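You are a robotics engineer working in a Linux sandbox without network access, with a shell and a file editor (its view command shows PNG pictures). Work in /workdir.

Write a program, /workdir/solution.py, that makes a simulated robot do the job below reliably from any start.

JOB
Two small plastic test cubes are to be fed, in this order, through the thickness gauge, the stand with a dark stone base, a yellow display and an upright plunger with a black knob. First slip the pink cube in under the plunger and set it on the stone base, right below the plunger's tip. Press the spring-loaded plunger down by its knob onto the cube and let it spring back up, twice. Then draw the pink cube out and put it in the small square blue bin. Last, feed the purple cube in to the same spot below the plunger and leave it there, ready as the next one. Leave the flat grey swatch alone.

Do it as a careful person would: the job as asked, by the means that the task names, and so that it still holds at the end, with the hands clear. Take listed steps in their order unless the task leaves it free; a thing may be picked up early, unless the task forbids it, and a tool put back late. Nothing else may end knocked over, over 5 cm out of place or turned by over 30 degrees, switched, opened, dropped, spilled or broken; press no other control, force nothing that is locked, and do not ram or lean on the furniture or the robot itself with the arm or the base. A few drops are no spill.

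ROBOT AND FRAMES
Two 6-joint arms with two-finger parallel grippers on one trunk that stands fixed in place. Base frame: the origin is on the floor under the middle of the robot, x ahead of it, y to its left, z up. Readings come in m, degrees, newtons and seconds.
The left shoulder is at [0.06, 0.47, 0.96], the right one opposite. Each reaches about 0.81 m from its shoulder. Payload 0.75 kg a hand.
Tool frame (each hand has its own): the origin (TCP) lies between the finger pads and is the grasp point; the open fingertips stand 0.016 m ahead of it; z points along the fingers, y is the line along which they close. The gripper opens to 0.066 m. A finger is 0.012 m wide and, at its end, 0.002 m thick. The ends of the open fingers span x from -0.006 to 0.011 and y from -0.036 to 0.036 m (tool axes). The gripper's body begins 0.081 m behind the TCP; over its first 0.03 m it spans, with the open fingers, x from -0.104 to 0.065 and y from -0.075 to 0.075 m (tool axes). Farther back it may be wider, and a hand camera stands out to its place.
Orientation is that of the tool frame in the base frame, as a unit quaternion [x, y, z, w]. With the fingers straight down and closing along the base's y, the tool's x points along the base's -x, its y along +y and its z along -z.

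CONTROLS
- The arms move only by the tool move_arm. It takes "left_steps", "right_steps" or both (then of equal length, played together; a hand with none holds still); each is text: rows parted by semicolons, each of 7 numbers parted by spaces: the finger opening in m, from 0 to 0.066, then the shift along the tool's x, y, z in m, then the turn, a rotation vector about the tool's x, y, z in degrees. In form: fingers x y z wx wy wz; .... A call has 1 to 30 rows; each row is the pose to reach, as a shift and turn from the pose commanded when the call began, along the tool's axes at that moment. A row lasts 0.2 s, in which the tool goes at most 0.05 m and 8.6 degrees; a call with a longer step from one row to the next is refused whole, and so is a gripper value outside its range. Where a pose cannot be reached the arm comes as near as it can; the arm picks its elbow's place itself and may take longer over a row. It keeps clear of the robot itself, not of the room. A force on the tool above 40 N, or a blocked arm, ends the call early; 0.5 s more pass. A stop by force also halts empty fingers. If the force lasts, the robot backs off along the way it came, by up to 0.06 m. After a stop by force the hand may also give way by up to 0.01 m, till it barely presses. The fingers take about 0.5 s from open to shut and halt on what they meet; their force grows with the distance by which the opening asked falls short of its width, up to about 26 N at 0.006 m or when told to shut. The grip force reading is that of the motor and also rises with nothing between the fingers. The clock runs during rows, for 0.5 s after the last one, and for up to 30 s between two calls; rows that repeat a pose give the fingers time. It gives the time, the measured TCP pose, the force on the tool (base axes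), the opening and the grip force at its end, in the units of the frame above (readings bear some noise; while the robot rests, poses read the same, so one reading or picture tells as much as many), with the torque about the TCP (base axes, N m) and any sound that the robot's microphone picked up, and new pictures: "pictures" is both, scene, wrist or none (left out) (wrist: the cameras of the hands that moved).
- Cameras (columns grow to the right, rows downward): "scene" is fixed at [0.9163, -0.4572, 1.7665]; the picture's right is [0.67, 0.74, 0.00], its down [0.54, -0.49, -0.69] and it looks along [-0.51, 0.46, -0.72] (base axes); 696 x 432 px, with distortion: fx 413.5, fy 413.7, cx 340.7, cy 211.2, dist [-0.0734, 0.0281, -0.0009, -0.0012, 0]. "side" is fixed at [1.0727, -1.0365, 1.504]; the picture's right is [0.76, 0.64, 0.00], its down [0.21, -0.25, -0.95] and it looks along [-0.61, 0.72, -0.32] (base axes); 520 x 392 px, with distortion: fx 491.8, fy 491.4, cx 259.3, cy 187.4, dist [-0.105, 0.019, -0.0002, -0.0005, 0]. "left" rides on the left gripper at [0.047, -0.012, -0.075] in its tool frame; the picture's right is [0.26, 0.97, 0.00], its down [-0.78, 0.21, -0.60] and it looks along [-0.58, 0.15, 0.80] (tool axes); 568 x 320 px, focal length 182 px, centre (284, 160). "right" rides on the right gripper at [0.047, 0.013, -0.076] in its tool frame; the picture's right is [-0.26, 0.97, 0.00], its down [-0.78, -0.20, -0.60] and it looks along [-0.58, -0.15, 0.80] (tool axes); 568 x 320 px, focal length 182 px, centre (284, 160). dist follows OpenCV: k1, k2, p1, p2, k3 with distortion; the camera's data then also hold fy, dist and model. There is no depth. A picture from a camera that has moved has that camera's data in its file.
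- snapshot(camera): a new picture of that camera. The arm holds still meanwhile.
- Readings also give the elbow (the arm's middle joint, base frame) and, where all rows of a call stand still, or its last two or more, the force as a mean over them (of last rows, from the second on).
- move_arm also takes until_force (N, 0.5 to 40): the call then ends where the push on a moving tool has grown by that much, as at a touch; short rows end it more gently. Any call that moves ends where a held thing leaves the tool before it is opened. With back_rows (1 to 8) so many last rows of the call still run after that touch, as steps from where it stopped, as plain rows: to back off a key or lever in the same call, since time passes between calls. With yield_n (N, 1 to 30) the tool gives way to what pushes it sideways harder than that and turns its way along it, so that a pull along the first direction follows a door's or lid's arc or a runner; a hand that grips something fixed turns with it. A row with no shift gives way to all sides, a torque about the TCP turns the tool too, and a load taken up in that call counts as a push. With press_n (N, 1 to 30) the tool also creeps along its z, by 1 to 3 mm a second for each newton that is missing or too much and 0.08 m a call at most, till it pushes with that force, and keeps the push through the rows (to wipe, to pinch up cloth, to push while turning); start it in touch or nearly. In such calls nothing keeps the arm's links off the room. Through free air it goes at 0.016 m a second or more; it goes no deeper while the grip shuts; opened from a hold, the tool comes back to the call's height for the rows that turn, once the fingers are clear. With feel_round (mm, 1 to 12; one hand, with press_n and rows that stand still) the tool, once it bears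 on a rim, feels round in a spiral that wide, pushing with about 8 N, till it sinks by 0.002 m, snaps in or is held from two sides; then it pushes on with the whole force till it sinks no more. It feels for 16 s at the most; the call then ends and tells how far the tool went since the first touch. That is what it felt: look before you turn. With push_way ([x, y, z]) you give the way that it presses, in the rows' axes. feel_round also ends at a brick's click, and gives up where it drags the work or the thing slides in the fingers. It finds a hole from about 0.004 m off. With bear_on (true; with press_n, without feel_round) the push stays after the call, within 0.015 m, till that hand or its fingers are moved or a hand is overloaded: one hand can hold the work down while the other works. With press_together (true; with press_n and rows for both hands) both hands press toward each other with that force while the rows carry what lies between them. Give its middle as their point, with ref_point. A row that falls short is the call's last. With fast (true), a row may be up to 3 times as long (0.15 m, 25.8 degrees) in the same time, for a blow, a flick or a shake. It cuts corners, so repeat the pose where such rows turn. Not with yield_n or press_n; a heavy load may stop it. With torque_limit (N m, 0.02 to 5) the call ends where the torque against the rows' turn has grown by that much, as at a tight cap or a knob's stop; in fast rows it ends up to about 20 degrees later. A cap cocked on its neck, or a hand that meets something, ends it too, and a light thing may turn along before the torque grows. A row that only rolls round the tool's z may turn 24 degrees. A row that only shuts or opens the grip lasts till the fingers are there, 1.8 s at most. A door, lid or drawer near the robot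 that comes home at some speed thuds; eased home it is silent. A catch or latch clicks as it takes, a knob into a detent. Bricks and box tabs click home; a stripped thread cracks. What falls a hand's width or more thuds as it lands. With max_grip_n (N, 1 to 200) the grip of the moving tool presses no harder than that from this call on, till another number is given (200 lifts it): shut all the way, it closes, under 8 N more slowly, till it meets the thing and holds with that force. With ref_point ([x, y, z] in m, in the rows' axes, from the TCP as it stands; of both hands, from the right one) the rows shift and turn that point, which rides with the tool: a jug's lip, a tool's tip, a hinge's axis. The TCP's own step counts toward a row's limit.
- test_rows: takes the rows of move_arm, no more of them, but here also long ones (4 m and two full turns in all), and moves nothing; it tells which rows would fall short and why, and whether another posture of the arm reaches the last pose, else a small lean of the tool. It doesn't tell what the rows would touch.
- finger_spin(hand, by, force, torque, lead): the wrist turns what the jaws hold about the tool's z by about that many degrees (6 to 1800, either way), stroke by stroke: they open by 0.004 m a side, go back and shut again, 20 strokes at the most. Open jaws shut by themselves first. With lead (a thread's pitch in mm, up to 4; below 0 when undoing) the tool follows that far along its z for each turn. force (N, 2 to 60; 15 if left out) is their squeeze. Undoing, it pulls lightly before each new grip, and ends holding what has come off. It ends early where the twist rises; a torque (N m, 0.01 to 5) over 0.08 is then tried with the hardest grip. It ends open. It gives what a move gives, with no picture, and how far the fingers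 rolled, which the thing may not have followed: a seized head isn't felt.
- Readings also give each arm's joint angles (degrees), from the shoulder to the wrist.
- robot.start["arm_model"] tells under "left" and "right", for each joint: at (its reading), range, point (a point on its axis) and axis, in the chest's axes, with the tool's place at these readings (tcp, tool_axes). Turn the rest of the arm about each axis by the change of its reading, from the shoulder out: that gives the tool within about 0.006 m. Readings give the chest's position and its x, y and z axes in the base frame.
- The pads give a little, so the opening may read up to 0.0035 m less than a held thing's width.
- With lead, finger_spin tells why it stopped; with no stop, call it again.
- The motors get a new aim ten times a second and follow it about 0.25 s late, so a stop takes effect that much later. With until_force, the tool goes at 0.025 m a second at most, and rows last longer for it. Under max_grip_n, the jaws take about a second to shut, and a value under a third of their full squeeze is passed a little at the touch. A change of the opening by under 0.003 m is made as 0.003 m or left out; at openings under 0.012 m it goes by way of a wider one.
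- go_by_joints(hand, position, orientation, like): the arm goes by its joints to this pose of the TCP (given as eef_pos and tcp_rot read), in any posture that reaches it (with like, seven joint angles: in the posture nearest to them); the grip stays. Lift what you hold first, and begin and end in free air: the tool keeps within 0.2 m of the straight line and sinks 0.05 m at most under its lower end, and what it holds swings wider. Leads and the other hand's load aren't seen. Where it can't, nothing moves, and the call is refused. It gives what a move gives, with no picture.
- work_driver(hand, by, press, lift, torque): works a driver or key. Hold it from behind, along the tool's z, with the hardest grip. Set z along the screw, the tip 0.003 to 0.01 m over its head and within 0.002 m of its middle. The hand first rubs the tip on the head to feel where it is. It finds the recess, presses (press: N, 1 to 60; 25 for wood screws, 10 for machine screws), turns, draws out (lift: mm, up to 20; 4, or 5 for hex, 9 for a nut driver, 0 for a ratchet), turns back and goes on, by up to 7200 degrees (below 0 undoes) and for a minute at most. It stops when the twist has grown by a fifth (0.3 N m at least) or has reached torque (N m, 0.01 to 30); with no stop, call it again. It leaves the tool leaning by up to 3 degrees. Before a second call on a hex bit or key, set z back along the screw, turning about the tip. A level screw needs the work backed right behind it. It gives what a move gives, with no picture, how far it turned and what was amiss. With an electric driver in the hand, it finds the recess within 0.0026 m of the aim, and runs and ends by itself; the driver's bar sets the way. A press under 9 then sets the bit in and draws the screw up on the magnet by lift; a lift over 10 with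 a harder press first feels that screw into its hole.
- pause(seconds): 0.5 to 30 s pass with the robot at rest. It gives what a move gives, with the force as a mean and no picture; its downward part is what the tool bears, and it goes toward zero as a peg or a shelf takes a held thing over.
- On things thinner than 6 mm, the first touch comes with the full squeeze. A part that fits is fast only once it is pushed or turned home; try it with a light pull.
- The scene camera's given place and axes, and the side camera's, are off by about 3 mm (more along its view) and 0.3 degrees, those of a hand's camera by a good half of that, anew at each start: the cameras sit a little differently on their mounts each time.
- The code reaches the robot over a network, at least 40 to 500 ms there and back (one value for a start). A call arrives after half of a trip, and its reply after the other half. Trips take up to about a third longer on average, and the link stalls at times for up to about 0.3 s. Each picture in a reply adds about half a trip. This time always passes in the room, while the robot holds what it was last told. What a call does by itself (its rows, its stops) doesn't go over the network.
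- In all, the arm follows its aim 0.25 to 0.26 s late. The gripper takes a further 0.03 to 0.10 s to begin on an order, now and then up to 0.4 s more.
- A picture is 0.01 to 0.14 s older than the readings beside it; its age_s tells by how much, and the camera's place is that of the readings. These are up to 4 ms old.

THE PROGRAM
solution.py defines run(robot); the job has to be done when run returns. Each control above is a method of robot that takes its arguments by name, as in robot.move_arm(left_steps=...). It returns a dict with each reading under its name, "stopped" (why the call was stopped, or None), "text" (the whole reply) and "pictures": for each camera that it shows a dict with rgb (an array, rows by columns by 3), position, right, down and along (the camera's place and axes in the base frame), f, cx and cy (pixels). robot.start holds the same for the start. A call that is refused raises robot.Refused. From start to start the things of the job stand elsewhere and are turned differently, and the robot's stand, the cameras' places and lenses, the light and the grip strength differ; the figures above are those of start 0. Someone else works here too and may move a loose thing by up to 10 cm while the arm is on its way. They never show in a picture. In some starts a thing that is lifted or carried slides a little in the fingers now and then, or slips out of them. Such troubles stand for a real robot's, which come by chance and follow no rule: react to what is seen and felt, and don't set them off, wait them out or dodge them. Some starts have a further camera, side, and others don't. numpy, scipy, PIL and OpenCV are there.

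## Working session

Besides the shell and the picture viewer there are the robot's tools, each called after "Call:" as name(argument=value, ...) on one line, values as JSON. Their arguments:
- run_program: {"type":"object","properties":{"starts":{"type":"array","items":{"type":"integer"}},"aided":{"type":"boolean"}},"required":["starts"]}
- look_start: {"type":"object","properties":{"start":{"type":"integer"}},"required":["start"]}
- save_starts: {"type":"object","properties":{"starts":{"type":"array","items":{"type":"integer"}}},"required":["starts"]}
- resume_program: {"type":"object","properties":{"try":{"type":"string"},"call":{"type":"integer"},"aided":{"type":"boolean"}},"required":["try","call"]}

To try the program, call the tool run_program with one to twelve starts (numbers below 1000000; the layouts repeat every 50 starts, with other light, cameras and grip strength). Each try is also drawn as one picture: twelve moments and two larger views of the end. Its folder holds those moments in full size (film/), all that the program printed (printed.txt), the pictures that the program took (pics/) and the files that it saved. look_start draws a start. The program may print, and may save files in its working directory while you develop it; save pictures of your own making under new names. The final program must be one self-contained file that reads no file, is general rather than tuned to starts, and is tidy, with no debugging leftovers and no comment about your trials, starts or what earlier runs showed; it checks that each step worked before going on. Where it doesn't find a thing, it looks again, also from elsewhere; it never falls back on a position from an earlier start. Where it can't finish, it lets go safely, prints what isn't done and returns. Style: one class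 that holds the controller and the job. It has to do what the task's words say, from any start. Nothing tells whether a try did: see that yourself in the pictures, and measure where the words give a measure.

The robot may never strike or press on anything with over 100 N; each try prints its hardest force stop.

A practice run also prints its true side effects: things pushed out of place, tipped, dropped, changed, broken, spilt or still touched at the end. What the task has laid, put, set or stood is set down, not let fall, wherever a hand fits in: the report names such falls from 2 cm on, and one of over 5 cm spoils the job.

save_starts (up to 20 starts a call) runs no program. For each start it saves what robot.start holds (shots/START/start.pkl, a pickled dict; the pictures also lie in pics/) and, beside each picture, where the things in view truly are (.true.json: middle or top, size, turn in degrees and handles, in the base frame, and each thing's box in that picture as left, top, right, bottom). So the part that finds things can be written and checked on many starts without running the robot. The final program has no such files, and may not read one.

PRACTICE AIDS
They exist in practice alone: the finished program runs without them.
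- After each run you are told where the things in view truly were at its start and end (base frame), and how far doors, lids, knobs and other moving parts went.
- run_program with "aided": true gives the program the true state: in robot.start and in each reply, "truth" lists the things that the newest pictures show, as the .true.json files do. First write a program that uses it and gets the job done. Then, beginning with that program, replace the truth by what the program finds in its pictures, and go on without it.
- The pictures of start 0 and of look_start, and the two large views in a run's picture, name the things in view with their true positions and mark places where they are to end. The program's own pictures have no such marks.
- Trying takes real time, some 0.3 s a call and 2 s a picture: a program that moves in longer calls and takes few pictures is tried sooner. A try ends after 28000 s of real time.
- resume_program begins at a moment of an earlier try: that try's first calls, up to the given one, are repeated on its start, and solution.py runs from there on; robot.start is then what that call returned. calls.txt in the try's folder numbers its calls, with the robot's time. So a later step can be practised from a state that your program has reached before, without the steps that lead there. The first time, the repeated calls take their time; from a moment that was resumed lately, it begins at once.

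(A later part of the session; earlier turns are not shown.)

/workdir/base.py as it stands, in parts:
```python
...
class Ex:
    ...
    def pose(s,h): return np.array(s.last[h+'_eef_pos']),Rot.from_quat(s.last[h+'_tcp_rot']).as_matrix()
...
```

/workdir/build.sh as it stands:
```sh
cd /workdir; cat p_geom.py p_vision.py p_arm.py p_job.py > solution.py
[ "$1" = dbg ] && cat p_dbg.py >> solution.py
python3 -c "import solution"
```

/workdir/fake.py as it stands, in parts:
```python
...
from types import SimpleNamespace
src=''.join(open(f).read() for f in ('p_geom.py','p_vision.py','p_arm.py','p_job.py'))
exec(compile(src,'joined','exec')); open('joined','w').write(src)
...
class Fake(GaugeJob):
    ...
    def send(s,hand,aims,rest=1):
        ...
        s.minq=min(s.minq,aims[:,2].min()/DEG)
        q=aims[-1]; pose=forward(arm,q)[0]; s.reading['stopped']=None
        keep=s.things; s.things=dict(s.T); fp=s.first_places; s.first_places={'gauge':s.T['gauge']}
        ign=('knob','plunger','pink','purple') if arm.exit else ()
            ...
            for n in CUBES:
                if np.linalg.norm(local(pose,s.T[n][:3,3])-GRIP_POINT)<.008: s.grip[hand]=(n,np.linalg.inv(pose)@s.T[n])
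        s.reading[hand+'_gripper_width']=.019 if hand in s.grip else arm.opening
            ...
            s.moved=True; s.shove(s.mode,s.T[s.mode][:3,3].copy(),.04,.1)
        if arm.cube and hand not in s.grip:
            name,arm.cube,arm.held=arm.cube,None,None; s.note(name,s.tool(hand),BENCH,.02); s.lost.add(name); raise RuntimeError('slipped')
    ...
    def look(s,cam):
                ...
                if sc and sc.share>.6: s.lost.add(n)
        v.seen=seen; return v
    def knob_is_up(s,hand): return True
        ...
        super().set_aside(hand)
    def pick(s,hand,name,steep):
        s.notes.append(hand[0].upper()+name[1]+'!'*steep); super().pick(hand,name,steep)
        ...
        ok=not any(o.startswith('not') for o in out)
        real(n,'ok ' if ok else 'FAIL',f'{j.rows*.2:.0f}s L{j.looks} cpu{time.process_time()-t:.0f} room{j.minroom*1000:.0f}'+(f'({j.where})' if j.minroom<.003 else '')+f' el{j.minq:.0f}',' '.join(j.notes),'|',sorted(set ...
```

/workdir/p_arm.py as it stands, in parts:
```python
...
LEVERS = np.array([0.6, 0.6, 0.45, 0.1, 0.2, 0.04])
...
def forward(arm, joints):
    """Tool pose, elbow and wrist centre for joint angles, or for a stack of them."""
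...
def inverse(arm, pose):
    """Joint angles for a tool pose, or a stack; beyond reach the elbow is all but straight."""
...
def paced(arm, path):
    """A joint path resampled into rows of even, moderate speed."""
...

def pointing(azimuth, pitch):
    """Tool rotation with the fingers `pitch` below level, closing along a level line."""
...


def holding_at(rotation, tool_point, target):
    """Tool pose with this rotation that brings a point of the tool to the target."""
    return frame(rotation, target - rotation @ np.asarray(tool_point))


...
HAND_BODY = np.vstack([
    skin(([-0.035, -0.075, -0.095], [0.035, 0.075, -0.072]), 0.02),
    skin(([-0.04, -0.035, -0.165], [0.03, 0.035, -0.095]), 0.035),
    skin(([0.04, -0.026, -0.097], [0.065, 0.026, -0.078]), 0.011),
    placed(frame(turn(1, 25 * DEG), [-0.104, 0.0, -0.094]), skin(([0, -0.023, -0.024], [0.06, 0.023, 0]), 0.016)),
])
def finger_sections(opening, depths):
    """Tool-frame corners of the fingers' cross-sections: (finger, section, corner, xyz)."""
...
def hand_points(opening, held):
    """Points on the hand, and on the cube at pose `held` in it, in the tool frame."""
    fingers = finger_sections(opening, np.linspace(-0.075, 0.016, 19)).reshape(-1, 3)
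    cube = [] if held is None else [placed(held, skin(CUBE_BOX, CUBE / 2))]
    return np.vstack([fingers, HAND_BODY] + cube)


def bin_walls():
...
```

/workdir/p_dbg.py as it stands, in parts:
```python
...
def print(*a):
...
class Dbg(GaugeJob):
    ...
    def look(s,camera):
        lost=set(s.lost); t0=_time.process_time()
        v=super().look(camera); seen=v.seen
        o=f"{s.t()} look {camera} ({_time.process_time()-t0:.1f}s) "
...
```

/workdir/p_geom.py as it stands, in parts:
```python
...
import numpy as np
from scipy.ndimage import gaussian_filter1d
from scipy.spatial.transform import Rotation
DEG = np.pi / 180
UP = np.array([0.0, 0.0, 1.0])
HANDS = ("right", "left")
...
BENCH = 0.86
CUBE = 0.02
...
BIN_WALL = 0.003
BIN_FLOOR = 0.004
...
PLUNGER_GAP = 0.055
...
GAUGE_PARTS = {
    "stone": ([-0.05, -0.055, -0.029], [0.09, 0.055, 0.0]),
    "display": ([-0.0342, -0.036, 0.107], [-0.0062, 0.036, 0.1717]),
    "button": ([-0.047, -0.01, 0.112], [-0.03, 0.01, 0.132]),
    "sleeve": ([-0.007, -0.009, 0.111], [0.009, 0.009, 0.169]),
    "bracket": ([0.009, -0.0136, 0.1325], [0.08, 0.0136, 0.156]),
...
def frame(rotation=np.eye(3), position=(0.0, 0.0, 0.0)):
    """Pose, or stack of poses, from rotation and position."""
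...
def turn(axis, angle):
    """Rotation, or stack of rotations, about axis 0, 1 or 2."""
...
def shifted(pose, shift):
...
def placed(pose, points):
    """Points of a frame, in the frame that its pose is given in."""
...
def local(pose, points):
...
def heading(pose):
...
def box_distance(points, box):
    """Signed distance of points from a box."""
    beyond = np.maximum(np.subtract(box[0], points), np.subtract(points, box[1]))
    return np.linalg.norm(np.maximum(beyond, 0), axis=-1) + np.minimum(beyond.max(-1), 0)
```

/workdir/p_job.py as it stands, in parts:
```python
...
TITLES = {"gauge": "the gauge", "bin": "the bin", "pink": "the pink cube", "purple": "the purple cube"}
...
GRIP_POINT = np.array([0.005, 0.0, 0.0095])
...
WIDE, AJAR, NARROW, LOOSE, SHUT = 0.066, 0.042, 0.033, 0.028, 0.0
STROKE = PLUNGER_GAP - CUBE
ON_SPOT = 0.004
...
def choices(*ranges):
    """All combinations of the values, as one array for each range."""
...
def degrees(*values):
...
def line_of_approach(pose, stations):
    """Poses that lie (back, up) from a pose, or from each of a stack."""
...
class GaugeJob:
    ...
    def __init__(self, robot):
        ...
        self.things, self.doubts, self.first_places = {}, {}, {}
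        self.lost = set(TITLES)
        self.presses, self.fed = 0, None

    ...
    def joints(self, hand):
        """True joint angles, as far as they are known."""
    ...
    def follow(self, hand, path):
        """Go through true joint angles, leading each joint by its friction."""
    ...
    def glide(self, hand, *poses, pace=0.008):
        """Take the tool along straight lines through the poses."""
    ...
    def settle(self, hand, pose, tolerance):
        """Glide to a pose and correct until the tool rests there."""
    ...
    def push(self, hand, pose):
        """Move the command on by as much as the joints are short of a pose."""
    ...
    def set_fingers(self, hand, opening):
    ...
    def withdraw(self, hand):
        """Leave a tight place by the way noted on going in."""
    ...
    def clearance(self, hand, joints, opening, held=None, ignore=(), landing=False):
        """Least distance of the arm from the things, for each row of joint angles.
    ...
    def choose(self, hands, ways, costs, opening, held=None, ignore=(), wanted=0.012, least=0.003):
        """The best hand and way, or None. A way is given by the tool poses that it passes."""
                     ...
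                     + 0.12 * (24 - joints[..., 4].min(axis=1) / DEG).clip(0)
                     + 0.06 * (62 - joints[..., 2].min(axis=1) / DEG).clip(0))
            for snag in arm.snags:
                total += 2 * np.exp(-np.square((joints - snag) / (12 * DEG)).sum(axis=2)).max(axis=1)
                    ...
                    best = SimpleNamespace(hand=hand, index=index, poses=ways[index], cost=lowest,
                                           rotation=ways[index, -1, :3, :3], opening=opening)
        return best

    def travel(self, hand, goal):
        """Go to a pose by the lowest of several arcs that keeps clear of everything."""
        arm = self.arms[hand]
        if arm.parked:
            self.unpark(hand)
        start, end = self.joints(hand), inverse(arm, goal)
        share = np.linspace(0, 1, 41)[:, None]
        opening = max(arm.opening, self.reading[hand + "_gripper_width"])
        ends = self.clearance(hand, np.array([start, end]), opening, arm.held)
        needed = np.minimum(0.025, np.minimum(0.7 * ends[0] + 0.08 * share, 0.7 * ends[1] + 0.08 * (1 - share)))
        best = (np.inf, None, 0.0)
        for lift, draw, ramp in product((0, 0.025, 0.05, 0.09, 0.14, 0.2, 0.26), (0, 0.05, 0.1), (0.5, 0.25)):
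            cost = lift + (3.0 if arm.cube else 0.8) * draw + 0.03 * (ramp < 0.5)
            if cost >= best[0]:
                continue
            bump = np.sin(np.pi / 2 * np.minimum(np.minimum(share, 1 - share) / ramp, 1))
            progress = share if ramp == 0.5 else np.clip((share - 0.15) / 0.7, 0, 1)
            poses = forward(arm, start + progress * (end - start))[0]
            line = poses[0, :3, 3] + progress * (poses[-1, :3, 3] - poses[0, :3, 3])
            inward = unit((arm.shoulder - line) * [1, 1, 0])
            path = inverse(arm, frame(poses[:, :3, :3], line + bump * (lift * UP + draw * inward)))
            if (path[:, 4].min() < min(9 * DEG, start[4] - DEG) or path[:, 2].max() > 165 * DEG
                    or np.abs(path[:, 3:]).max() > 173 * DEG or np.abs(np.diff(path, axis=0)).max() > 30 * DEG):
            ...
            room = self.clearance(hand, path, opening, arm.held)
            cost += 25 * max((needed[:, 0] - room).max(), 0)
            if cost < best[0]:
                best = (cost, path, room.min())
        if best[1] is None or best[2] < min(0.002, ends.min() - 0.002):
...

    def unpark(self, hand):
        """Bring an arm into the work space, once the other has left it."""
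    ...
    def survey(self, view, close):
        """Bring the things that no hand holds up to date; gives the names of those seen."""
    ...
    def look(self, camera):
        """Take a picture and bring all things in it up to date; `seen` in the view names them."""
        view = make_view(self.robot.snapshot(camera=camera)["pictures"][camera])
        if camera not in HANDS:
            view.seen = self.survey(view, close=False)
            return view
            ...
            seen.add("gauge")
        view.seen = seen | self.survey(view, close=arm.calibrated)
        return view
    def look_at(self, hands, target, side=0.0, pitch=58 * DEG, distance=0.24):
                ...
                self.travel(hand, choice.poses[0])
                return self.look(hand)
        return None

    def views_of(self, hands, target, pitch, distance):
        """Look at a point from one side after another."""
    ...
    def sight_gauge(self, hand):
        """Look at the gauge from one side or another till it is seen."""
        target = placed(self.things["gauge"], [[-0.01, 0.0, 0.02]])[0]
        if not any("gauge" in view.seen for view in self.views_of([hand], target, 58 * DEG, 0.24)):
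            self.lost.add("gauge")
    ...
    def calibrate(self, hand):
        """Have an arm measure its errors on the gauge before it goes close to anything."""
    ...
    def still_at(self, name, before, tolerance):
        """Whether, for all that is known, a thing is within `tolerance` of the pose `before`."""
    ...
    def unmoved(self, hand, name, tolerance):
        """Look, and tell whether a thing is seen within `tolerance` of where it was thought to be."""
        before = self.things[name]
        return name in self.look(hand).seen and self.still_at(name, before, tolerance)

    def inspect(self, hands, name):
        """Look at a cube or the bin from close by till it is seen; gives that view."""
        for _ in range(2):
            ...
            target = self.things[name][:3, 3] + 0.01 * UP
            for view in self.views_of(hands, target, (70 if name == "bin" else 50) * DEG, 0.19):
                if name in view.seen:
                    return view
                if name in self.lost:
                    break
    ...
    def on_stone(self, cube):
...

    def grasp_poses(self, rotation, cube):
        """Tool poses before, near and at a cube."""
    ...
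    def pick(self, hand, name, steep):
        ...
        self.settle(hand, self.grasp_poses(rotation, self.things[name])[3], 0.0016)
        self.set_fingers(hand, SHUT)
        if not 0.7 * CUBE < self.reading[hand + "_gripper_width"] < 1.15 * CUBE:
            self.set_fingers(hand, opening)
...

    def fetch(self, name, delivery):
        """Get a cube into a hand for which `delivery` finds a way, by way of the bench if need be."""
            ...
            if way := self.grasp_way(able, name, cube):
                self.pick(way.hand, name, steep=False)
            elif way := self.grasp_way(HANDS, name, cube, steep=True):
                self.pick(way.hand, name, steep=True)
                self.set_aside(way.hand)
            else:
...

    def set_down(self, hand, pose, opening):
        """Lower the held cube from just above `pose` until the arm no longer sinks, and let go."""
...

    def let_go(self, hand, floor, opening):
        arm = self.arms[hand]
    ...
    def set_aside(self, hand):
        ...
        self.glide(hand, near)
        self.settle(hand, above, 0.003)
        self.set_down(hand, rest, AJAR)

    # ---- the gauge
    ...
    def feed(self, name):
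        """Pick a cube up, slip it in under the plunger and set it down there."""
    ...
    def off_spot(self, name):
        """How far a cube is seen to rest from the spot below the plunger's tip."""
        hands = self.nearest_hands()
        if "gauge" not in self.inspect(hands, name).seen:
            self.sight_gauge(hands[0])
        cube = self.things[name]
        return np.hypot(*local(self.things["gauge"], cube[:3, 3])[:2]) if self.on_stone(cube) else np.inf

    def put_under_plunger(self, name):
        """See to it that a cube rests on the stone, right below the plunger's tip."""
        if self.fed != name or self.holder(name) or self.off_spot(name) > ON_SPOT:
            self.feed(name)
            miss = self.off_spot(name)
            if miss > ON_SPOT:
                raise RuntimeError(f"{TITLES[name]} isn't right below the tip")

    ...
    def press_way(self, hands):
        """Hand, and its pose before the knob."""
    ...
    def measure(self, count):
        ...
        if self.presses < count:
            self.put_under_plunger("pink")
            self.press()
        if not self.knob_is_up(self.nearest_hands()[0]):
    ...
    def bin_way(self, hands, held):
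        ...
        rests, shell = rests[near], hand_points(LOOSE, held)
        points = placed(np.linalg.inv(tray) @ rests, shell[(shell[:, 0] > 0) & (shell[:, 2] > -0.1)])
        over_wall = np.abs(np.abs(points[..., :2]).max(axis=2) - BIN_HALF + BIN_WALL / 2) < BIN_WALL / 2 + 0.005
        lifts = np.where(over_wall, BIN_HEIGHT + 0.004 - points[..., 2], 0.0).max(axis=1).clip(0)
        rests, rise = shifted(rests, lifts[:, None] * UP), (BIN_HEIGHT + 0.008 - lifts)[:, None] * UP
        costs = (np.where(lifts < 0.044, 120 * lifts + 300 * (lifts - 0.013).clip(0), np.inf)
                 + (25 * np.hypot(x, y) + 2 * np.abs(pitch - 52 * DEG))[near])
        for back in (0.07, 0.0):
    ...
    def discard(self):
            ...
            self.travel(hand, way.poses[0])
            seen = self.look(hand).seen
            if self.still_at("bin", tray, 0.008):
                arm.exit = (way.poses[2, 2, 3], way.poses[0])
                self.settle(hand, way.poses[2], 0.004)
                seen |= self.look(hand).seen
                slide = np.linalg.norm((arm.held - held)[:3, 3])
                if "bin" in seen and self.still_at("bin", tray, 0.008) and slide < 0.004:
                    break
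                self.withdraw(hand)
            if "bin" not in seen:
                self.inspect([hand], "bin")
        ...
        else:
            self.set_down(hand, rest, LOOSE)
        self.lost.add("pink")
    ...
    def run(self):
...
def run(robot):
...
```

```bash
cd /workdir && python3 - <<'E'
def sub(f,a,b,n=1):
    s=open(f).read(); assert s.count(a)>=1,(f,a); open(f,'w').write(s.replace(a,b) if n==0 else s.replace(a,b,n))
J='p_job.py'
# elbow cost
sub(J,'''                     + 0.06 * (62 - joints[..., 2].min(axis=1) / DEG).clip(0))
''','''                     + np.interp(joints[..., 2].min(axis=1) / DEG, (30, 50, 62), (9.0, 0.7, 0.0)))
''')
sub(J,'''np.where(lifts < 0.044, 120 * lifts + 300 * (lifts - 0.013).clip(0), np.inf)
''','''np.interp(lifts, (0.0, 0.015, 0.033, 0.044), (0.0, 1.8, 6.7, 14.0), right=np.inf)
''')
# travel
sub(J,'''        needed = np.minimum(0.025, np.minimum(0.7 * ends[0] + 0.08 * share, 0.7 * ends[1] + 0.08 * (1 - share)))
        best = (np.inf, None, 0.0)
        for lift, draw, ramp in product((0, 0.025, 0.05, 0.09, 0.14, 0.2, 0.26), (0, 0.05, 0.1), (0.5, 0.25)):
''','''        gain = min(0.08, 0.25 * np.abs(end - start) @ LEVERS)
        needed = np.minimum(0.025, np.minimum(0.7 * ends[0] + gain * share, 0.7 * ends[1] + gain * (1 - share)))
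        best = (np.inf, None, 0.0)
        for lift, draw, ramp in product((0, 0.025, 0.05, 0.09, 0.14, 0.2, 0.26), (0, 0.05, 0.1, 0.17), (0.5, 0.25)):
''')
sub(J,'''            cost += 25 * max((needed[:, 0] - room).max(), 0)
''','''            cost += 25 * max((needed[:, 0] - room).max(), 0)
            cost += 0.6 * max(min(start[2], end[2], 52 * DEG) - path[:, 2].min(), 0)
''')
# grasps
s=open(J).read()
a=s.index('    def grasp_poses('); b=s.index('    def fetch(')
s=s[:a]+'''    def grasp_poses(self, rotation, point, cube):
        """Tool poses before, near and at a cube, which comes to lie at that point of the tool."""
        stations = ((0.074, 0.015), (0.05, 0.01), (0.027, 0.006), (0, 0)) if self.on_stone(cube) else (
            (0.053, 0.053), (0.035, 0.035), (0.02, 0.02), (0, 0))
        return line_of_approach(holding_at(rotation, point, cube[:3, 3]), stations)

    def grasp_way(self, hands, name, cube, rough=False):
        """The best way to take a cube at that pose by two of its faces, or None.

        A rough way may be steep, askew or off centre; the closing fingers then turn or drag the cube.
        """
        pitches = degrees(22, 19, 25, 30, 36, 45) if self.on_stone(cube) else degrees(35, 39, 44, 50, 57)
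        face, skew, pitch = choices(np.arange(4) * np.pi / 2, np.arange(-44, 45, 4) * DEG,
                                    np.r_[pitches, degrees(62, 74, 86) if rough else []])
        rotations = pointing(heading(cube) + face + skew, pitch)
        costs = np.where(rough | (np.abs(skew) < 13 * DEG), 7 * np.abs(skew) + 6 * np.abs(pitch - pitches[0]), np.inf)
        best = None
        for opening, aside, ahead, extra in GRIPS if rough else GRIPS[:2]:
            point = GRIP_POINT + [0.0, aside, ahead]
            dragged = local(self.things["gauge"], cube[:3, 3] - aside * rotations[..., 1]) * [1, 1, 0] - 0.01 * UP
            falls = aside and self.on_stone(cube) and box_distance(dragged, GAUGE_PARTS["stone"]) > -0.004
            if not best or extra < best.cost:
                way = self.choose(hands, self.grasp_poses(rotations, point, cube),
                                  np.where(falls, np.inf, costs + extra), opening, ignore=(name,))
                if way and (not best or way.cost < best.cost):
                    best, way.point = way, point
        return best

    def pick(self, hand, name, rough):
        """Take a cube between the fingertips and lift it clear."""
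        arm = self.arms[hand]
        self.calibrate(hand)
        for _ in range(5):
            way = self.grasp_way([hand], name, self.things[name], rough)
            if not way:
                return
            self.set_fingers(hand, way.opening)
            self.travel(hand, way.poses[0])
            if self.unmoved(hand, name, 0.012):
                arm.exit = (way.poses[3, 2, 3] + 0.01, way.poses[0])
                self.settle(hand, self.grasp_poses(way.rotation, way.point, self.things[name])[2], 0.003)
                if self.unmoved(hand, name, 0.006):
                    break
                self.withdraw(hand)
            if name not in self.seen:
                arm.snags.append(self.joints(hand))
                self.inspect([hand], name)
        else:
            raise RuntimeError(f"{TITLES[name]} doesn't stay in place")
        self.settle(hand, self.grasp_poses(way.rotation, way.point, self.things[name])[3], 0.0016)
        self.set_fingers(hand, SHUT)
        if not 0.7 * CUBE < self.reading[hand + "_gripper_width"] < (1.5 if rough else 1.15) * CUBE:
            self.set_fingers(hand, way.opening)
            arm.snags.append(self.joints(hand))
            self.lost.add(name)
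            raise RuntimeError(f"the fingers got no square hold of {TITLES[name]}")
        tool, raised = self.tool(hand), self.on_stone(self.things[name])
        upright = turn(2, np.arctan2(tool[1, 2], tool[0, 2]))
        arm.cube, arm.held = name, np.linalg.inv(tool) @ frame(upright, self.things[name][:3, 3])
        arm.held[1, 3] = 0.0
        if not raised:
            arm.exit = (tool[2, 3], shifted(tool, 0.03 * UP))
        self.withdraw(hand)
        self.look(hand)

'''+s[b:]
open(J,'w').write(s)
sub(J,'''                self.pick(way.hand, name, steep=False)
            elif way := self.grasp_way(HANDS, name, cube, steep=True):
                self.pick(way.hand, name, steep=True)
''','''                self.pick(way.hand, name, rough=False)
            elif way := self.grasp_way(HANDS, name, cube, rough=True):
                self.pick(way.hand, name, rough=True)
''')
sub(J,'''STROKE = PLUNGER_GAP''','''# Ways to grip: opening, the cube's place beside and ahead of the grip point, and cost.
GRIPS = ((AJAR, 0.0, 0.0, 0.0), (NARROW, 0.0, 0.0, 1.5), (WIDE, 0.017, 0.0, 4.0), (WIDE, -0.017, 0.0, 4.0),
         (NARROW, 0.0, 0.006, 5.0), (WIDE, 0.017, 0.006, 7.0), (WIDE, -0.017, 0.006, 7.0))
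STROKE = PLUNGER_GAP''')
sub('p_arm.py',"frame(rotation, target - rotation @ np.asarray(tool_point))","frame(rotation, target - rotation @ tool_point)")
# seen kept on the job
sub(J,'''        """Take a picture and bring all things in it up to date; `seen` in the view names them."""''','''        """Take a picture and bring all things in it up to date; `self.seen` names them."""''')
sub(J,"view.seen = self.survey(view, close=False)","self.seen = self.survey(view, close=False)")
sub(J,"view.seen = seen | self.survey","self.seen = seen | self.survey")
sub(J,"        self.lost = set(TITLES)\n","        self.seen, self.lost = set(), set(TITLES)\n")
sub(J,'''any("gauge" in view.seen for view in self.views_of''','''any("gauge" in self.seen for _ in self.views_of''')
sub(J,'''        return name in self.look(hand).seen and self.still_at(name, before, tolerance)''','''        self.look(hand)
        return name in self.seen and self.still_at(name, before, tolerance)''')
sub(J,'''till it is seen; gives that view."""''','''till it is seen."""''')
sub(J,'''            for view in self.views_of(hands, target, (70 if name == "bin" else 50) * DEG, 0.19):
                if name in view.seen:
                    return view
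''','''            for _ in self.views_of(hands, target, (70 if name == "bin" else 50) * DEG, 0.19):
                if name in self.seen:
                    return
''')
sub(J,'''        if "gauge" not in self.inspect(hands, name).seen:
''','''        self.inspect(hands, name)
        if "gauge" not in self.seen:
''')
sub(J,'''            seen = self.look(hand).seen
''','''            self.look(hand)
            seen = "bin" in self.seen
''')
sub(J,'''                seen |= self.look(hand).seen
''','''                self.look(hand)
                seen |= "bin" in self.seen
''')
sub(J,'''if "bin" in seen and self.still_at''','if seen and self.still_at')
sub(J,'''if "bin" not in seen:''','if not seen:')
# set down
s=open(J).read()
a=s.index('    def set_down('); b=s.index('    def let_go(')
s=s[:a]+'''    def set_down(self, hand, pose, floor, opening):
        """Lower the held cube from just above `pose` until the arm no longer sinks, and let go."""
        self.glide(hand, shifted(pose, 0.001 * UP), pace=0.003)
        for _ in range(6):
            height = (self.tool(hand) - pose)[2, 3]
            self.push(hand, shifted(pose, (height - 0.003) * UP))
            miss = (self.tool(hand) - pose)[:3, 3]
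            stalled = height - miss[2] < 0.0008 and miss[2] < 0.002
            if (stalled and np.hypot(*miss[:2]) < 0.0015) or miss[2] < -0.006:
                break
        self.let_go(hand, floor, opening)

'''+s[b:]
open(J,'w').write(s)
sub(J,'''        self.settle(hand, above, 0.003)
        self.set_down(hand, rest, AJAR)''','''        self.settle(hand, above, 0.003)
        self.set_down(hand, rest, BENCH, AJAR)''')
sub(J,'''0.0008)
        self.set_down(hand, rest, AJAR)''','''0.001)
        self.set_down(hand, rest, self.things["gauge"][2, 3], AJAR)''')
sub(J,"self.set_down(hand, rest, LOOSE)","self.set_down(hand, rest, BENCH + BIN_FLOOR, LOOSE)")
sub(J,'''    def put_under_plunger(self, name):''','''    def put_under_plunger(self, name, tolerance=ON_SPOT):''')
sub(J,'''self.off_spot(name) > ON_SPOT:
            self.feed(name)
            miss = self.off_spot(name)
            if miss > ON_SPOT:
''','''self.off_spot(name) > tolerance:
            self.feed(name)
            if self.off_spot(name) > ON_SPOT:
''')
sub(J,'''            self.put_under_plunger("pink")
''','''            self.put_under_plunger("pink", 1.4 * ON_SPOT)
''')
sub(J,'''        self.set_fingers(hand, SHUT)
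        self.arms[hand].exit''','''        if not self.unmoved(hand, "gauge", 0.008):
            self.sight_gauge(hand)
            self.travel(hand, far := self.press_way([hand])[1])
            rotation = far[:3, :3]
        self.set_fingers(hand, SHUT)
        self.arms[hand].exit''')
sub('p_dbg.py',"seen=v.seen","seen=s.seen")
sub('fake.py',"v.seen=seen; return v","s.seen=seen; return v")
sub('fake.py',"def pick(s,hand,name,steep):","def pick(s,hand,name,rough):\n        steep=rough")
sub('fake.py',"""                if np.linalg.norm(local(pose,s.T[n][:3,3])-GRIP_POINT)<.008: s.grip[hand]=(n,np.linalg.inv(pose)@s.T[n])""",
"""                d=local(pose,s.T[n][:3,3])-GRIP_POINT
                if np.hypot(d[0],d[2])<.009 and abs(d[1])<s.reading[hand+'_gripper_width']/2-.008:
                    h=np.linalg.inv(pose)@frame(turn(2,np.arctan2(pose[1,2],pose[0,2])),s.T[n][:3,3]); h[1,3]=0; s.grip[hand]=(n,h)""")
sub('fake.py',"""        if arm.cube and hand not in s.grip:""","""        if s.mode=='stone' and s.presses==2 and not s.moved and np.linalg.norm(pose[:3,3]-s.T['pink'][:3,3])<.1:
            s.moved=True
            while True:
                p=s.rng.uniform([-.042,-.047],[.082,.047])
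                if .04<np.hypot(*p)<.1 and np.hypot(p[0]-.0656,p[1])>.028: break
            s.T['pink']=frame(s.T['pink'][:3,:3],placed(g,[[*p,.01]])[0]); s.notes.append(f'@{p[0]*1000:.0f},{p[1]*1000:.0f}')
        if arm.cube and hand not in s.grip:""")
E
cat > ff.sh <<'E'
# usage: ff.sh mode seed
export OMP_NUM_THREADS=1
timeout 560 python3 fake.py $1 "range(0,50,2)" $2 > w/f1.txt 2>&1 &
timeout 560 python3 fake.py $1 "range(1,50,2)" $2 > w/f2.txt 2>&1; wait
cat w/f1.txt w/f2.txt | sort -n > w/f_$1.txt; echo "$1: ok $(grep -c ' ok ' w/f_$1.txt) of $(wc -l < w/f_$1.txt)"
E
sh build.sh dbg; sh ff.sh none 0; grep -E "FAIL|\[|aside|room-|room[0-2]\(|el[23]" w/f_none.txt | cut -c1-250
```

```text
none: ok 50 of 50
0 ok  161s L33 cpu4 room1(glide/withdraw) el60 Ri Ri Ru | 
4 ok  171s L35 cpu15 room-0(travel/discard) el26 Li Li fall28 Lu | ['there is no clear path for the left arm']
9 ok  166s L33 cpu4 room0(glide/withdraw) el63 Ri Ri Ru | 
19 ok  179s L36 cpu5 room1(glide/withdraw) el62 Li Ri Ru | 
30 ok  179s L36 cpu5 room0(glide/withdraw) el62 Li Ri Ru | 
36 ok  167s L35 cpu4 room1(glide/withdraw) el49 Ri Ri Ru | 
40 ok  183s L36 cpu5 room1(let_go/set_down) el62 Li Ri Ru | 
42 ok  161s L33 cpu4 room1(glide/withdraw) el54 Ri Ri Ru | 
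45 ok  160s L33 cpu4 room0(glide/withdraw) el63 Ri Ri Ru | 
47 ok  195s L38 cpu9 room4 el26 Li Li fall31 Lu Ru | ['there is no clear path for the left arm']
49 ok  186s L36 cpu5 room0(glide/withdraw) el60 Li Ri Ru | 
```

```bash
cd /workdir && sh ff.sh stone 0; grep -E "FAIL|\[|room-" w/f_stone.txt | cut -c1-250; grep -c aside w/f_stone.txt
```

```text
stone: ok 48 of 50
4 ok  182s L40 cpu20 room0(travel/discard) el26 Li Li @-30,41 fall28 Lu | ['there is no clear path for the left arm']
10 FAIL 149s L63 cpu39 room10 el49 Ri Ri @79,-33 | ['no hand can take the pink cube where it has to go']
22 ok  241s L44 cpu9 room-10(glide/withdraw) el43 Ri Ri @59,-31 Li! aside Ri fall28 Ru | 
25 FAIL 157s L65 cpu27 room5 el62 Li Ri @64,-40 | ['no hand can take the pink cube where it has to go']
47 ok  227s L44 cpu14 room-11(glide/withdraw) el26 Li Li @49,-34 Li! aside Li fall31 Lu Ru | ['there is no clear path for the left arm']
18
```

```bash
cd /workdir && cat > w/trv.py <<'E'
import sys; sys.path.insert(0,'.')
import fake
from fake import *
class F(Fake):
    def travel(s,hand,goal):
        arm=s.arms[hand]; a=s.joints(hand); b=inverse(arm,goal); s.minq=180; s.minroom=1
        r=s.clearance(hand,np.array([a,b]),max(arm.opening,s.reading[hand+'_gripper_width']),arm.held)
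        try: super().travel(hand,goal); ok='ok'
        except RuntimeError: ok='FAIL'; raise
        finally: print(ok,hand,sys._getframe(1).f_code.co_name,(a/DEG).round(),(b/DEG).round(),goal[:3,3].round(3),(r*1000).round(),f'room {s.minroom*1000:.0f} el {s.minq:.0f}')
    def withdraw(s,hand):
        arm=s.arms[hand]
        if arm.exit:
            s.minroom=1; a=s.tool(hand); e=arm.exit; super().withdraw(hand)
            if s.minroom<.003: print('withdraw',sys._getframe(1).f_code.co_name,s.minroom,a[:3,3].round(3),e[0],e[1][:3,3].round(3),'az',np.degrees(np.arctan2(a[1,2],a[0,2])),'p',-np.degrees(np.arcsin(a[2,2])),arm.opening)
j=F(int(sys.argv[1]),sys.argv[2]); j.run()
E
python3 w/trv.py 4 none | tail -14; python3 w/trv.py 47 none | tail -18;  python3 w/trv.py 22 stone | grep withdraw; python3 w/trv.py 9 none | grep withdraw
```

```text
done: press the plunger a second time
ok left look_at [-56.  -9. 100.  50.  37. -57.] [-40.   1. 116.   1.  23.  -1.] [0.412 0.172 0.972] [54. 44.] room 46 el 104
ok left pick [-40.   1. 116.   1.  23.  -1.] [ -70.   49.   63.   64.   94. -116.] [0.402 0.064 0.924] [45. 25.] room 32 el 63
FAIL left discard [ -70.   49.   63.   64.   94. -116.] [-29.  49.  51. -38.  35.  48.] [0.643 0.066 0.944] [20.  7.] room 1000 el 180
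put the pink cube in the bin: there is no clear path for the left arm
FAIL left discard [ -70.   49.   63.   64.   94. -116.] [-29.  47.  56. -48.  30.  59.] [0.642 0.067 0.943] [20.  5.] room 1000 el 180
put the pink cube in the bin: there is no clear path for the left arm
ok left discard [ -70.   49.   63.   64.   94. -116.] [-29.  51.  42. -26.  47.  37.] [0.641 0.077 0.945] [20. 12.] room -0 el 26
done: put the pink cube in the bin
ok left pick [-29.  51.  42. -26.  47.  37.] [-69.  38.  72.  56.  54. -88.] [ 0.398 -0.032  0.933] [12. 55.] room 0 el 26
ok left feed [-64.  45.  62.  54.  52. -82.] [ -73.   46.   68.   65.   93. -117.] [0.373 0.054 0.931] [30. 40.] room 37 el 63
ok left look_at [ -73.   46.   68.   65.   93. -117.] [-41.   1. 116.   1.  23.  -2.] [0.409 0.171 0.972] [40. 45.] room 42 el 71
done: set the purple cube under the plunger
ok left park [-41.   1. 116.   1.  23.  -2.] [-20. -19.  91.   0. 109.  -0.] [0.286 0.388 1.158] [45. 69.] room 36 el 91
ok left press [-33.  -4. 122. -11.  23.  16.] [-23. -14. 106. -51.  39.  59.] [0.426 0.211 1.177] [44. 54.] room 28 el 106
done: press the plunger a second time
ok left look_at [-23. -14. 106. -51.  39.  59.] [-33.  -4. 122. -11.  23.  16.] [0.412 0.223 0.972] [54. 44.] room 31 el 108
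ok left pick [-33.  -4. 122. -11.  23.  16.] [ -68.   40.   80.   65.   88. -122.] [0.402 0.114 0.924] [45. 25.] room 28 el 80
ok left discard [ -68.   40.   80.   65.   88. -122.] [-15.  36.  71. -45.  49.  71.] [0.621 0.215 0.945] [20.  9.] room 6 el 26
done: put the pink cube in the bin
FAIL left pick [-15.  36.  71. -45.  49.  71.] [ -78.   38.   72.   54.   73. -102.] [ 0.323 -0.015  0.933] [ 9. 55.] room 1000 el 180
set the purple cube under the plunger: there is no clear path for the left arm
ok left look_at [-15.  36.  71. -45.  49.  71.] [-58.   9. 112.  15.  20. -20.] [0.335 0.064 0.941] [ 9. 47.] room 4 el 58
ok left park [-58.   9. 112.  15.  20. -20.] [-20. -19.  91.   0. 109.   0.] [0.286 0.388 1.159] [47. 76.] room 44 el 91
ok right look_at [  0. -19.  91.   0. 109.   0.] [54. 25. 65.  4. 59. -7.] [0.394 0.01  1.04 ] [221. 107.] room 44 el 65
ok right look_at [54. 25. 65.  4. 59. -7.] [ 43.  29.  63.  27.  57. -46.] [ 0.446 -0.004  1.028] [107. 106.] room 104 el 63
ok right look_at [ 43.  29.  63.  27.  57. -46.] [ 64.  33.  62. -20.  50.  32.] [0.384 0.071 1.005] [106.  62.] room 62 el 59
ok right pick [ 64.  33.  62. -20.  50.  32.] [ 76.  27.  92. -60.  58. 102.] [ 0.323 -0.015  0.933] [60. 55.] room 55 el 64
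ok right feed [ 70.  32.  87. -61.  53. 100.] [  67.   35.   86. -100.   25.  113.] [0.385 0.089 0.932] [30. 44.] room 40 el 86
ok right look_at [  67.   35.   86. -100.   25.  113.] [55. 40. 56.  5. 45. -8.] [0.435 0.078 0.971] [44. 41.] room 38 el 56
done: set the purple cube under the plunger
ok right park [55. 40. 56.  5. 45. -8.] [ 20. -19.  91.   0. 109.   0.] [ 0.286 -0.387  1.159] [ 41. 221.] room 50 el 59
withdraw pick -0.009816941417008111 [0.585 0.149 0.913] 0.923428324735485 [0.528 0.197 0.928] az -39.997274979917 p 25.000000000000025 0.0
withdraw let_go 0.0003490568127517968 [ 0.588 -0.216  0.889] 0.9417639636252756 [ 0.521 -0.195  0.947] az -17.498140077489204 p 60.00115444420131 0.028
```

```bash
cd /workdir && python3 - <<'E'
def sub(f,a,b,n=1):
    s=open(f).read(); assert s.count(a)>=1,(f,a); open(f,'w').write(s.replace(a,b) if n==0 else s.replace(a,b,n))
J='p_job.py'
s=open(J).read()
a=s.index('    def travel('); b=s.index('    def unpark(')
s=s[:a]+'''    def travel(self, hand, goal):
        """Go to a pose, raising the shoulder and folding the elbow on the way so as to keep clear."""
        arm = self.arms[hand]
        if arm.parked:
            self.unpark(hand)
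        start, end = self.joints(hand), inverse(arm, goal)
        opening = max(arm.opening, self.reading[hand + "_gripper_width"])
        share, lift, fold = np.meshgrid(np.linspace(0, 1, int(np.abs(end - start) @ LEVERS / 0.04) + 2),
                                        np.arange(0, 33, 2) * DEG, np.arange(0, 61, 6) * DEG, indexing="ij")
        lattice = start + share[..., None] * (end - start)
        lattice[..., 1] -= lift + fold / 2
        lattice[..., 2] += fold
        room = self.clearance(hand, lattice.reshape(-1, 6), opening, arm.held).reshape(share.shape)
        costs = (1 + 3 * lift + (4 if arm.cube else 1.5) * fold + 1e4 * (lattice[..., 2] > 160 * DEG)
                 + np.interp(room, (-0.05, 0.0, 0.005, 0.015, 0.035), (1e4, 500, 60, 12, 0)))
        path = paced(arm, lattice[cheapest_walk(costs)])
        if self.clearance(hand, path, opening, arm.held).min() < min(0.004, room[0, 0, 0], room[-1, 0, 0]) - 0.002:
            arm.snags.append(end)
            raise RuntimeError(f"there is no clear path for the {hand} arm")
        self.follow(hand, path)

'''+s[b:]
open(J,'w').write(s)
sub('p_arm.py','''def pointing(''','''def cheapest_walk(costs):
    """Indices of the cheapest walk through a lattice, from its first node to the end of its first axis."""
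    to_go = np.full(costs.shape, np.inf)
    to_go[-1, 0, 0] = 0.0
    for _ in range(2 * sum(costs.shape)):
        to_go = np.minimum(to_go, minimum_filter(to_go, 3, mode="nearest") + costs)
    walk, steps = [np.zeros(3, int)], np.array(list(product((-1, 0, 1), repeat=3)))
    while to_go[tuple(walk[-1])] > 0:
        around = np.clip(walk[-1] + steps, 0, np.array(costs.shape) - 1)
        walk.append(around[to_go[tuple(around.T)].argmin()])
    return tuple(np.transpose(walk))


def pointing(''')
sub('p_geom.py','import gaussian_filter1d','import gaussian_filter1d, minimum_filter')
sub('p_geom.py','''    beyond = np.maximum(np.subtract(box[0], points), np.subtract(points, box[1]))
    return np.linalg.norm(np.maximum(beyond, 0), axis=-1) + np.minimum(beyond.max(-1), 0)
''','''    x, y, z = (np.abs(points[..., k] - (low + high) / 2) - (high - low) / 2 for k, (low, high) in enumerate(zip(*box)))
    outside = np.sqrt(np.maximum(x, 0) ** 2 + np.maximum(y, 0) ** 2 + np.maximum(z, 0) ** 2)
    return outside + np.minimum(np.maximum(np.maximum(x, y), z), 0)
''')
sub('fake.py',"q=aims[-1]; pose","q=aims[-1]; s.top=max(getattr(s,'top',0),forward(arm,aims)[0][:,2,3].max()); s.front=min(getattr(s,'front',1),forward(arm,aims)[0][:,0,3].min() if arm.cube else 1); pose")
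sub('fake.py',"+f' el{j.minq:.0f}'","+f' el{j.minq:.0f} top{j.top:.2f} x{j.front:.2f}'")
E
export OMP_NUM_THREADS=1; time python3 w/trv.py 4 none | tail -24 | cut -c1-150; python3 w/trv.py 47 none | tail -8 | cut -c1-150
```

```text
ok left look_at [ -0. -19.  91.   0. 109.  -0.] [-42.  -5. 111.   2.  42.  -3.] [0.38  0.185 1.012] [67. 54.] room 36 el 92
ok left look_at [-42.  -5. 111.   2.  42.  -3.] [-62.   3. 106.  40.  51. -72.] [0.354 0.132 1.005] [54. 59.] room 58 el 106
ok left look_at [-62.   3. 106.  40.  51. -72.] [-28.  -2. 112. -33.  39.  52.] [0.416 0.204 1.005] [59. 43.] room 43 el 107
ok left pick [-28.  -2. 112. -33.  39.  52.] [-72.  19. 104.  67.  41. -98.] [0.334 0.03  0.933] [43. 55.] room 37 el 104
ok left feed [-66.  27.  96.  67.  37. -95.] [ -73.   46.   68.   65.   93. -117.] [0.373 0.054 0.932] [30. 41.] room 41 el 68
ok left look_at [ -73.   46.   68.   65.   93. -117.] [-41.   1. 116.   1.  23.  -2.] [0.409 0.171 0.972] [41. 45.] room 33 el 70
done: set the pink cube under the plunger
ok left look_at [-41.   1. 116.   1.  23.  -2.] [-40.   1. 116.   1.  23.  -1.] [0.412 0.172 0.972] [45. 44.] room 44 el 116
ok left press [-40.   1. 116.   1.  23.  -1.] [-56.  -9. 100.  50.  37. -57.] [0.403 0.134 1.177] [44. 54.] room 28 el 100
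done: press the plunger once
ok left look_at [-56.  -9. 100.  50.  37. -57.] [-40.   1. 116.   1.  23.  -1.] [0.412 0.172 0.972] [54. 44.] room 34 el 101
ok left press [-40.   1. 116.   1.  23.  -1.] [-56.  -9. 100.  50.  37. -57.] [0.403 0.134 1.177] [44. 54.] room 28 el 100
done: press the plunger a second time
ok left look_at [-56.  -9. 100.  50.  37. -57.] [-40.   1. 116.   1.  23.  -1.] [0.412 0.172 0.972] [54. 44.] room 34 el 101
ok left pick [-40.   1. 116.   1.  23.  -1.] [ -70.   49.   63.   64.   94. -116.] [0.402 0.064 0.924] [45. 25.] room 32 el 63
ok left discard [ -70.   49.   63.   64.   94. -116.] [-29.  49.  51. -38.  35.  48.] [0.643 0.066 0.944] [20.  7.] room 6 el 51
done: put the pink cube in the bin
ok left pick [-29.  49.  51. -38.  35.  48.] [-69.  38.  72.  56.  54. -88.] [ 0.398 -0.032  0.933] [ 7. 55.] room 6 el 51
ok left feed [-64.  45.  62.  54.  52. -82.] [ -73.   46.   68.   65.   93. -117.] [0.373 0.054 0.931] [30. 40.] room 32 el 63
ok left look_at [ -73.   46.   68.   65.   93. -117.] [-41.   1. 116.   1.  23.  -2.] [0.409 0.171 0.972] [40. 45.] room 33 el 70
done: set the purple cube under the plunger
ok left park [-41.   1. 116.   1.  23.  -2.] [-20. -19.  91.   0. 109.  -0.] [0.286 0.388 1.158] [45. 69.] room 35 el 91
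ok left pick [-33.  -4. 122. -11.  23.  16.] [ -68.   40.   80.   65.   88. -122.] [0.402 0.114 0.924] [45. 25.] room 33 el 80
ok left discard [ -68.   40.   80.   65.   88. -122.] [-15.  36.  71. -45.  49.  71.] [0.621 0.215 0.945] [20.  9.] room 5 el 71
done: put the pink cube in the bin
ok left pick [-15.  36.  71. -45.  49.  71.] [ -78.   38.   72.   54.   73. -102.] [ 0.323 -0.015  0.933] [ 9. 55.] room 6 el 71
ok left feed [ -72.   41.   70.   55.   67. -100.] [ -70.   45.   67.   60.   97. -119.] [0.385 0.089 0.932] [30. 44.] room 43 el 67
ok left look_at [ -70.   45.   67.   60.   97. -119.] [-34.  -5. 122. -11.  23.  15.] [0.41  0.221 0.972] [44. 44.] room 30 el 71
done: set the purple cube under the plunger
ok left park [-34.  -5. 122. -11.  23.  15.] [-20. -19.  91.   0. 109.   0.] [0.286 0.388 1.159] [44. 73.] room 36 el 91
real	0m13.917s
user	0m11.713s
sys	0m1.983s
```

```bash
cd /workdir && python3 - <<'E'
def sub(f,a,b,n=1):
    s=open(f).read(); assert s.count(a)>=1,(f,a); open(f,'w').write(s.replace(a,b) if n==0 else s.replace(a,b,n))
J='p_job.py'
sub('p_arm.py','''    """Points on the hand, and on the cube at pose `held` in it, in the tool frame."""
    fingers = finger_sections(opening, np.linspace(-0.075, 0.016, 19)).reshape(-1, 3)
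''','''    """Tool-frame points on the hand, at one opening or several, and on the cube at pose `held` in it."""
    fingers = [finger_sections(width, np.linspace(-0.075, 0.016, 19)).reshape(-1, 3) for width in np.ravel(opening)]
''')
sub('p_arm.py','np.vstack([fingers, HAND_BODY] + cube)','np.vstack([HAND_BODY, *fingers, *cube])')
sub(J,'''rotation=ways[index, -1, :3, :3], opening=opening)''','''rotation=ways[index, -1, :3, :3])''')
sub(J,'''costs + extra), opening, ignore=(name,))''','''costs + extra), (opening, CUBE), ignore=(name,))''')
sub(J,'''best, way.point = way, point''','''best, way.point, way.opening = way, point, opening''')
E
cat > w/b9.py <<'E'
import sys; sys.path.insert(0,'.')
from fake import *
for n in (9,30,45,40,49):
    j=Fake(n,'none'); j.survey(None,0); del j.things['pink']
    hold=frame(pointing(0,22*DEG).T,GRIP_POINT)
    w=j.bin_way(HANDS,hold); sh=hand_points(LOOSE,hold)
    for dz in (0,-w.lift,.01,.03):
        p=local(j.T['bin'],placed(shifted(w.poses[3],dz*UP),sh)); d=np.min([box_distance(p,b) for b in bin_walls()],axis=0); k=d.argmin()
        print(n,round(w.lift,4),dz,d[k].round(4),sh[k].round(3),p[k].round(3))
E
python3 w/b9.py
```

```text
9 0.0017 0 0.0053 [ 0.018  0.033 -0.03 ] [0.034 0.018 0.049]
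9 0.0017 -0.0017174748964834952 0.0042 [ 0.018  0.033 -0.03 ] [0.034 0.018 0.047]
9 0.0017 0.01 0.0097 [ 0.016  0.029 -0.019] [0.03  0.012 0.051]
9 0.0017 0.03 0.015 [-0.008  0.01   0.015] [ 0.008 -0.024  0.051]
30 0.0017 0 0.0061 [ 0.018 -0.033 -0.03 ] [-0.02  -0.033  0.049]
30 0.0017 -0.0017174748964834952 0.0052 [ 0.018 -0.033 -0.03 ] [-0.02  -0.033  0.047]
30 0.0017 0.01 0.0103 [ 0.016 -0.029 -0.019] [-0.013 -0.029  0.051]
30 0.0017 0.03 0.0156 [-0.008 -0.01   0.015] [ 0.023 -0.01   0.051]
45 0.0017 0 0.0059 [ 0.018  0.033 -0.03 ] [ 0.019 -0.034  0.049]
45 0.0017 -0.0017174748964834952 0.0049 [ 0.018  0.033 -0.03 ] [ 0.019 -0.034  0.047]
45 0.0017 0.01 0.0101 [ 0.016  0.029 -0.019] [ 0.013 -0.03   0.051]
45 0.0017 0.03 0.0154 [-0.008  0.01   0.015] [-0.024 -0.009  0.051]
40 0.0 0 -0.0009 [-0.012  0.026 -0.009] [ 0.039 -0.012  0.043]
40 0.0 -0.0 -0.0009 [-0.012  0.026 -0.009] [ 0.039 -0.012  0.043]
40 0.0 0.01 0.0019 [-0.008  0.022  0.001] [ 0.036 -0.015  0.042]
40 0.0 0.03 0.0054 [-0.002 -0.016  0.016] [ 0.003 -0.033  0.046]
49 0.0001 0 -0.0009 [-0.012 -0.026 -0.009] [-0.039 -0.008  0.043]
49 0.0001 -5.637865862567759e-05 -0.0009 [-0.012 -0.026 -0.009] [-0.039 -0.008  0.043]
49 0.0001 0.01 0.0015 [-0.008 -0.022  0.001] [-0.036 -0.011  0.042]
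49 0.0001 0.03 0.0047 [-0.002  0.016  0.016] [-0.006 -0.033  0.046]
```

```bash
cd /workdir && python3 - <<'E'
def sub(f,a,b,n=1):
    s=open(f).read(); assert s.count(a)>=1,(f,a); open(f,'w').write(s.replace(a,b) if n==0 else s.replace(a,b,n))
J='p_job.py'
sub(J,"shell[(shell[:, 0] > 0) & (shell[:, 2] > -0.1)])","shell[(shell[:, 0] > -0.02) & (shell[:, 2] > -0.1)])")
sub(J,"< BIN_WALL / 2 + 0.005","< BIN_WALL / 2 + 0.006")
sub(J,"(25 * np.hypot(x, y)","(40 * np.hypot(x, y)")
E
sh build.sh dbg; sh ff.sh stone 1; grep -E "FAIL|\[|room-|el[23]" w/f_stone.txt | cut -c1-250; grep -c aside w/f_stone.txt; grep -o "top[0-9.]*" w/f_stone.txt | sort | uniq -c;  grep -o " x0[0-9.]*" w/f_stone.txt | sort | uniq -c
```

```text
stone: ok 50 of 50
2 ok  190s L39 cpu13 room-3(glide/withdraw) el57 top1.18 x0.35 Ri Ri @58,-42 Ri! aside Ri fall14 Ru | 
29 ok  167s L36 cpu11 room-3(glide/withdraw) el37 top1.18 x0.37 Ri Ri @48,33 fall21 Ru | 
21
     47 top1.18
      1 top1.19
      1 top1.20
      1 top1.22
      1  x0.29
      1  x0.30
      1  x0.32
      4  x0.33
      9  x0.34
      7  x0.35
     10  x0.36
      8  x0.37
      3  x0.38
      3  x0.39
      2  x0.40
      1  x0.41
```

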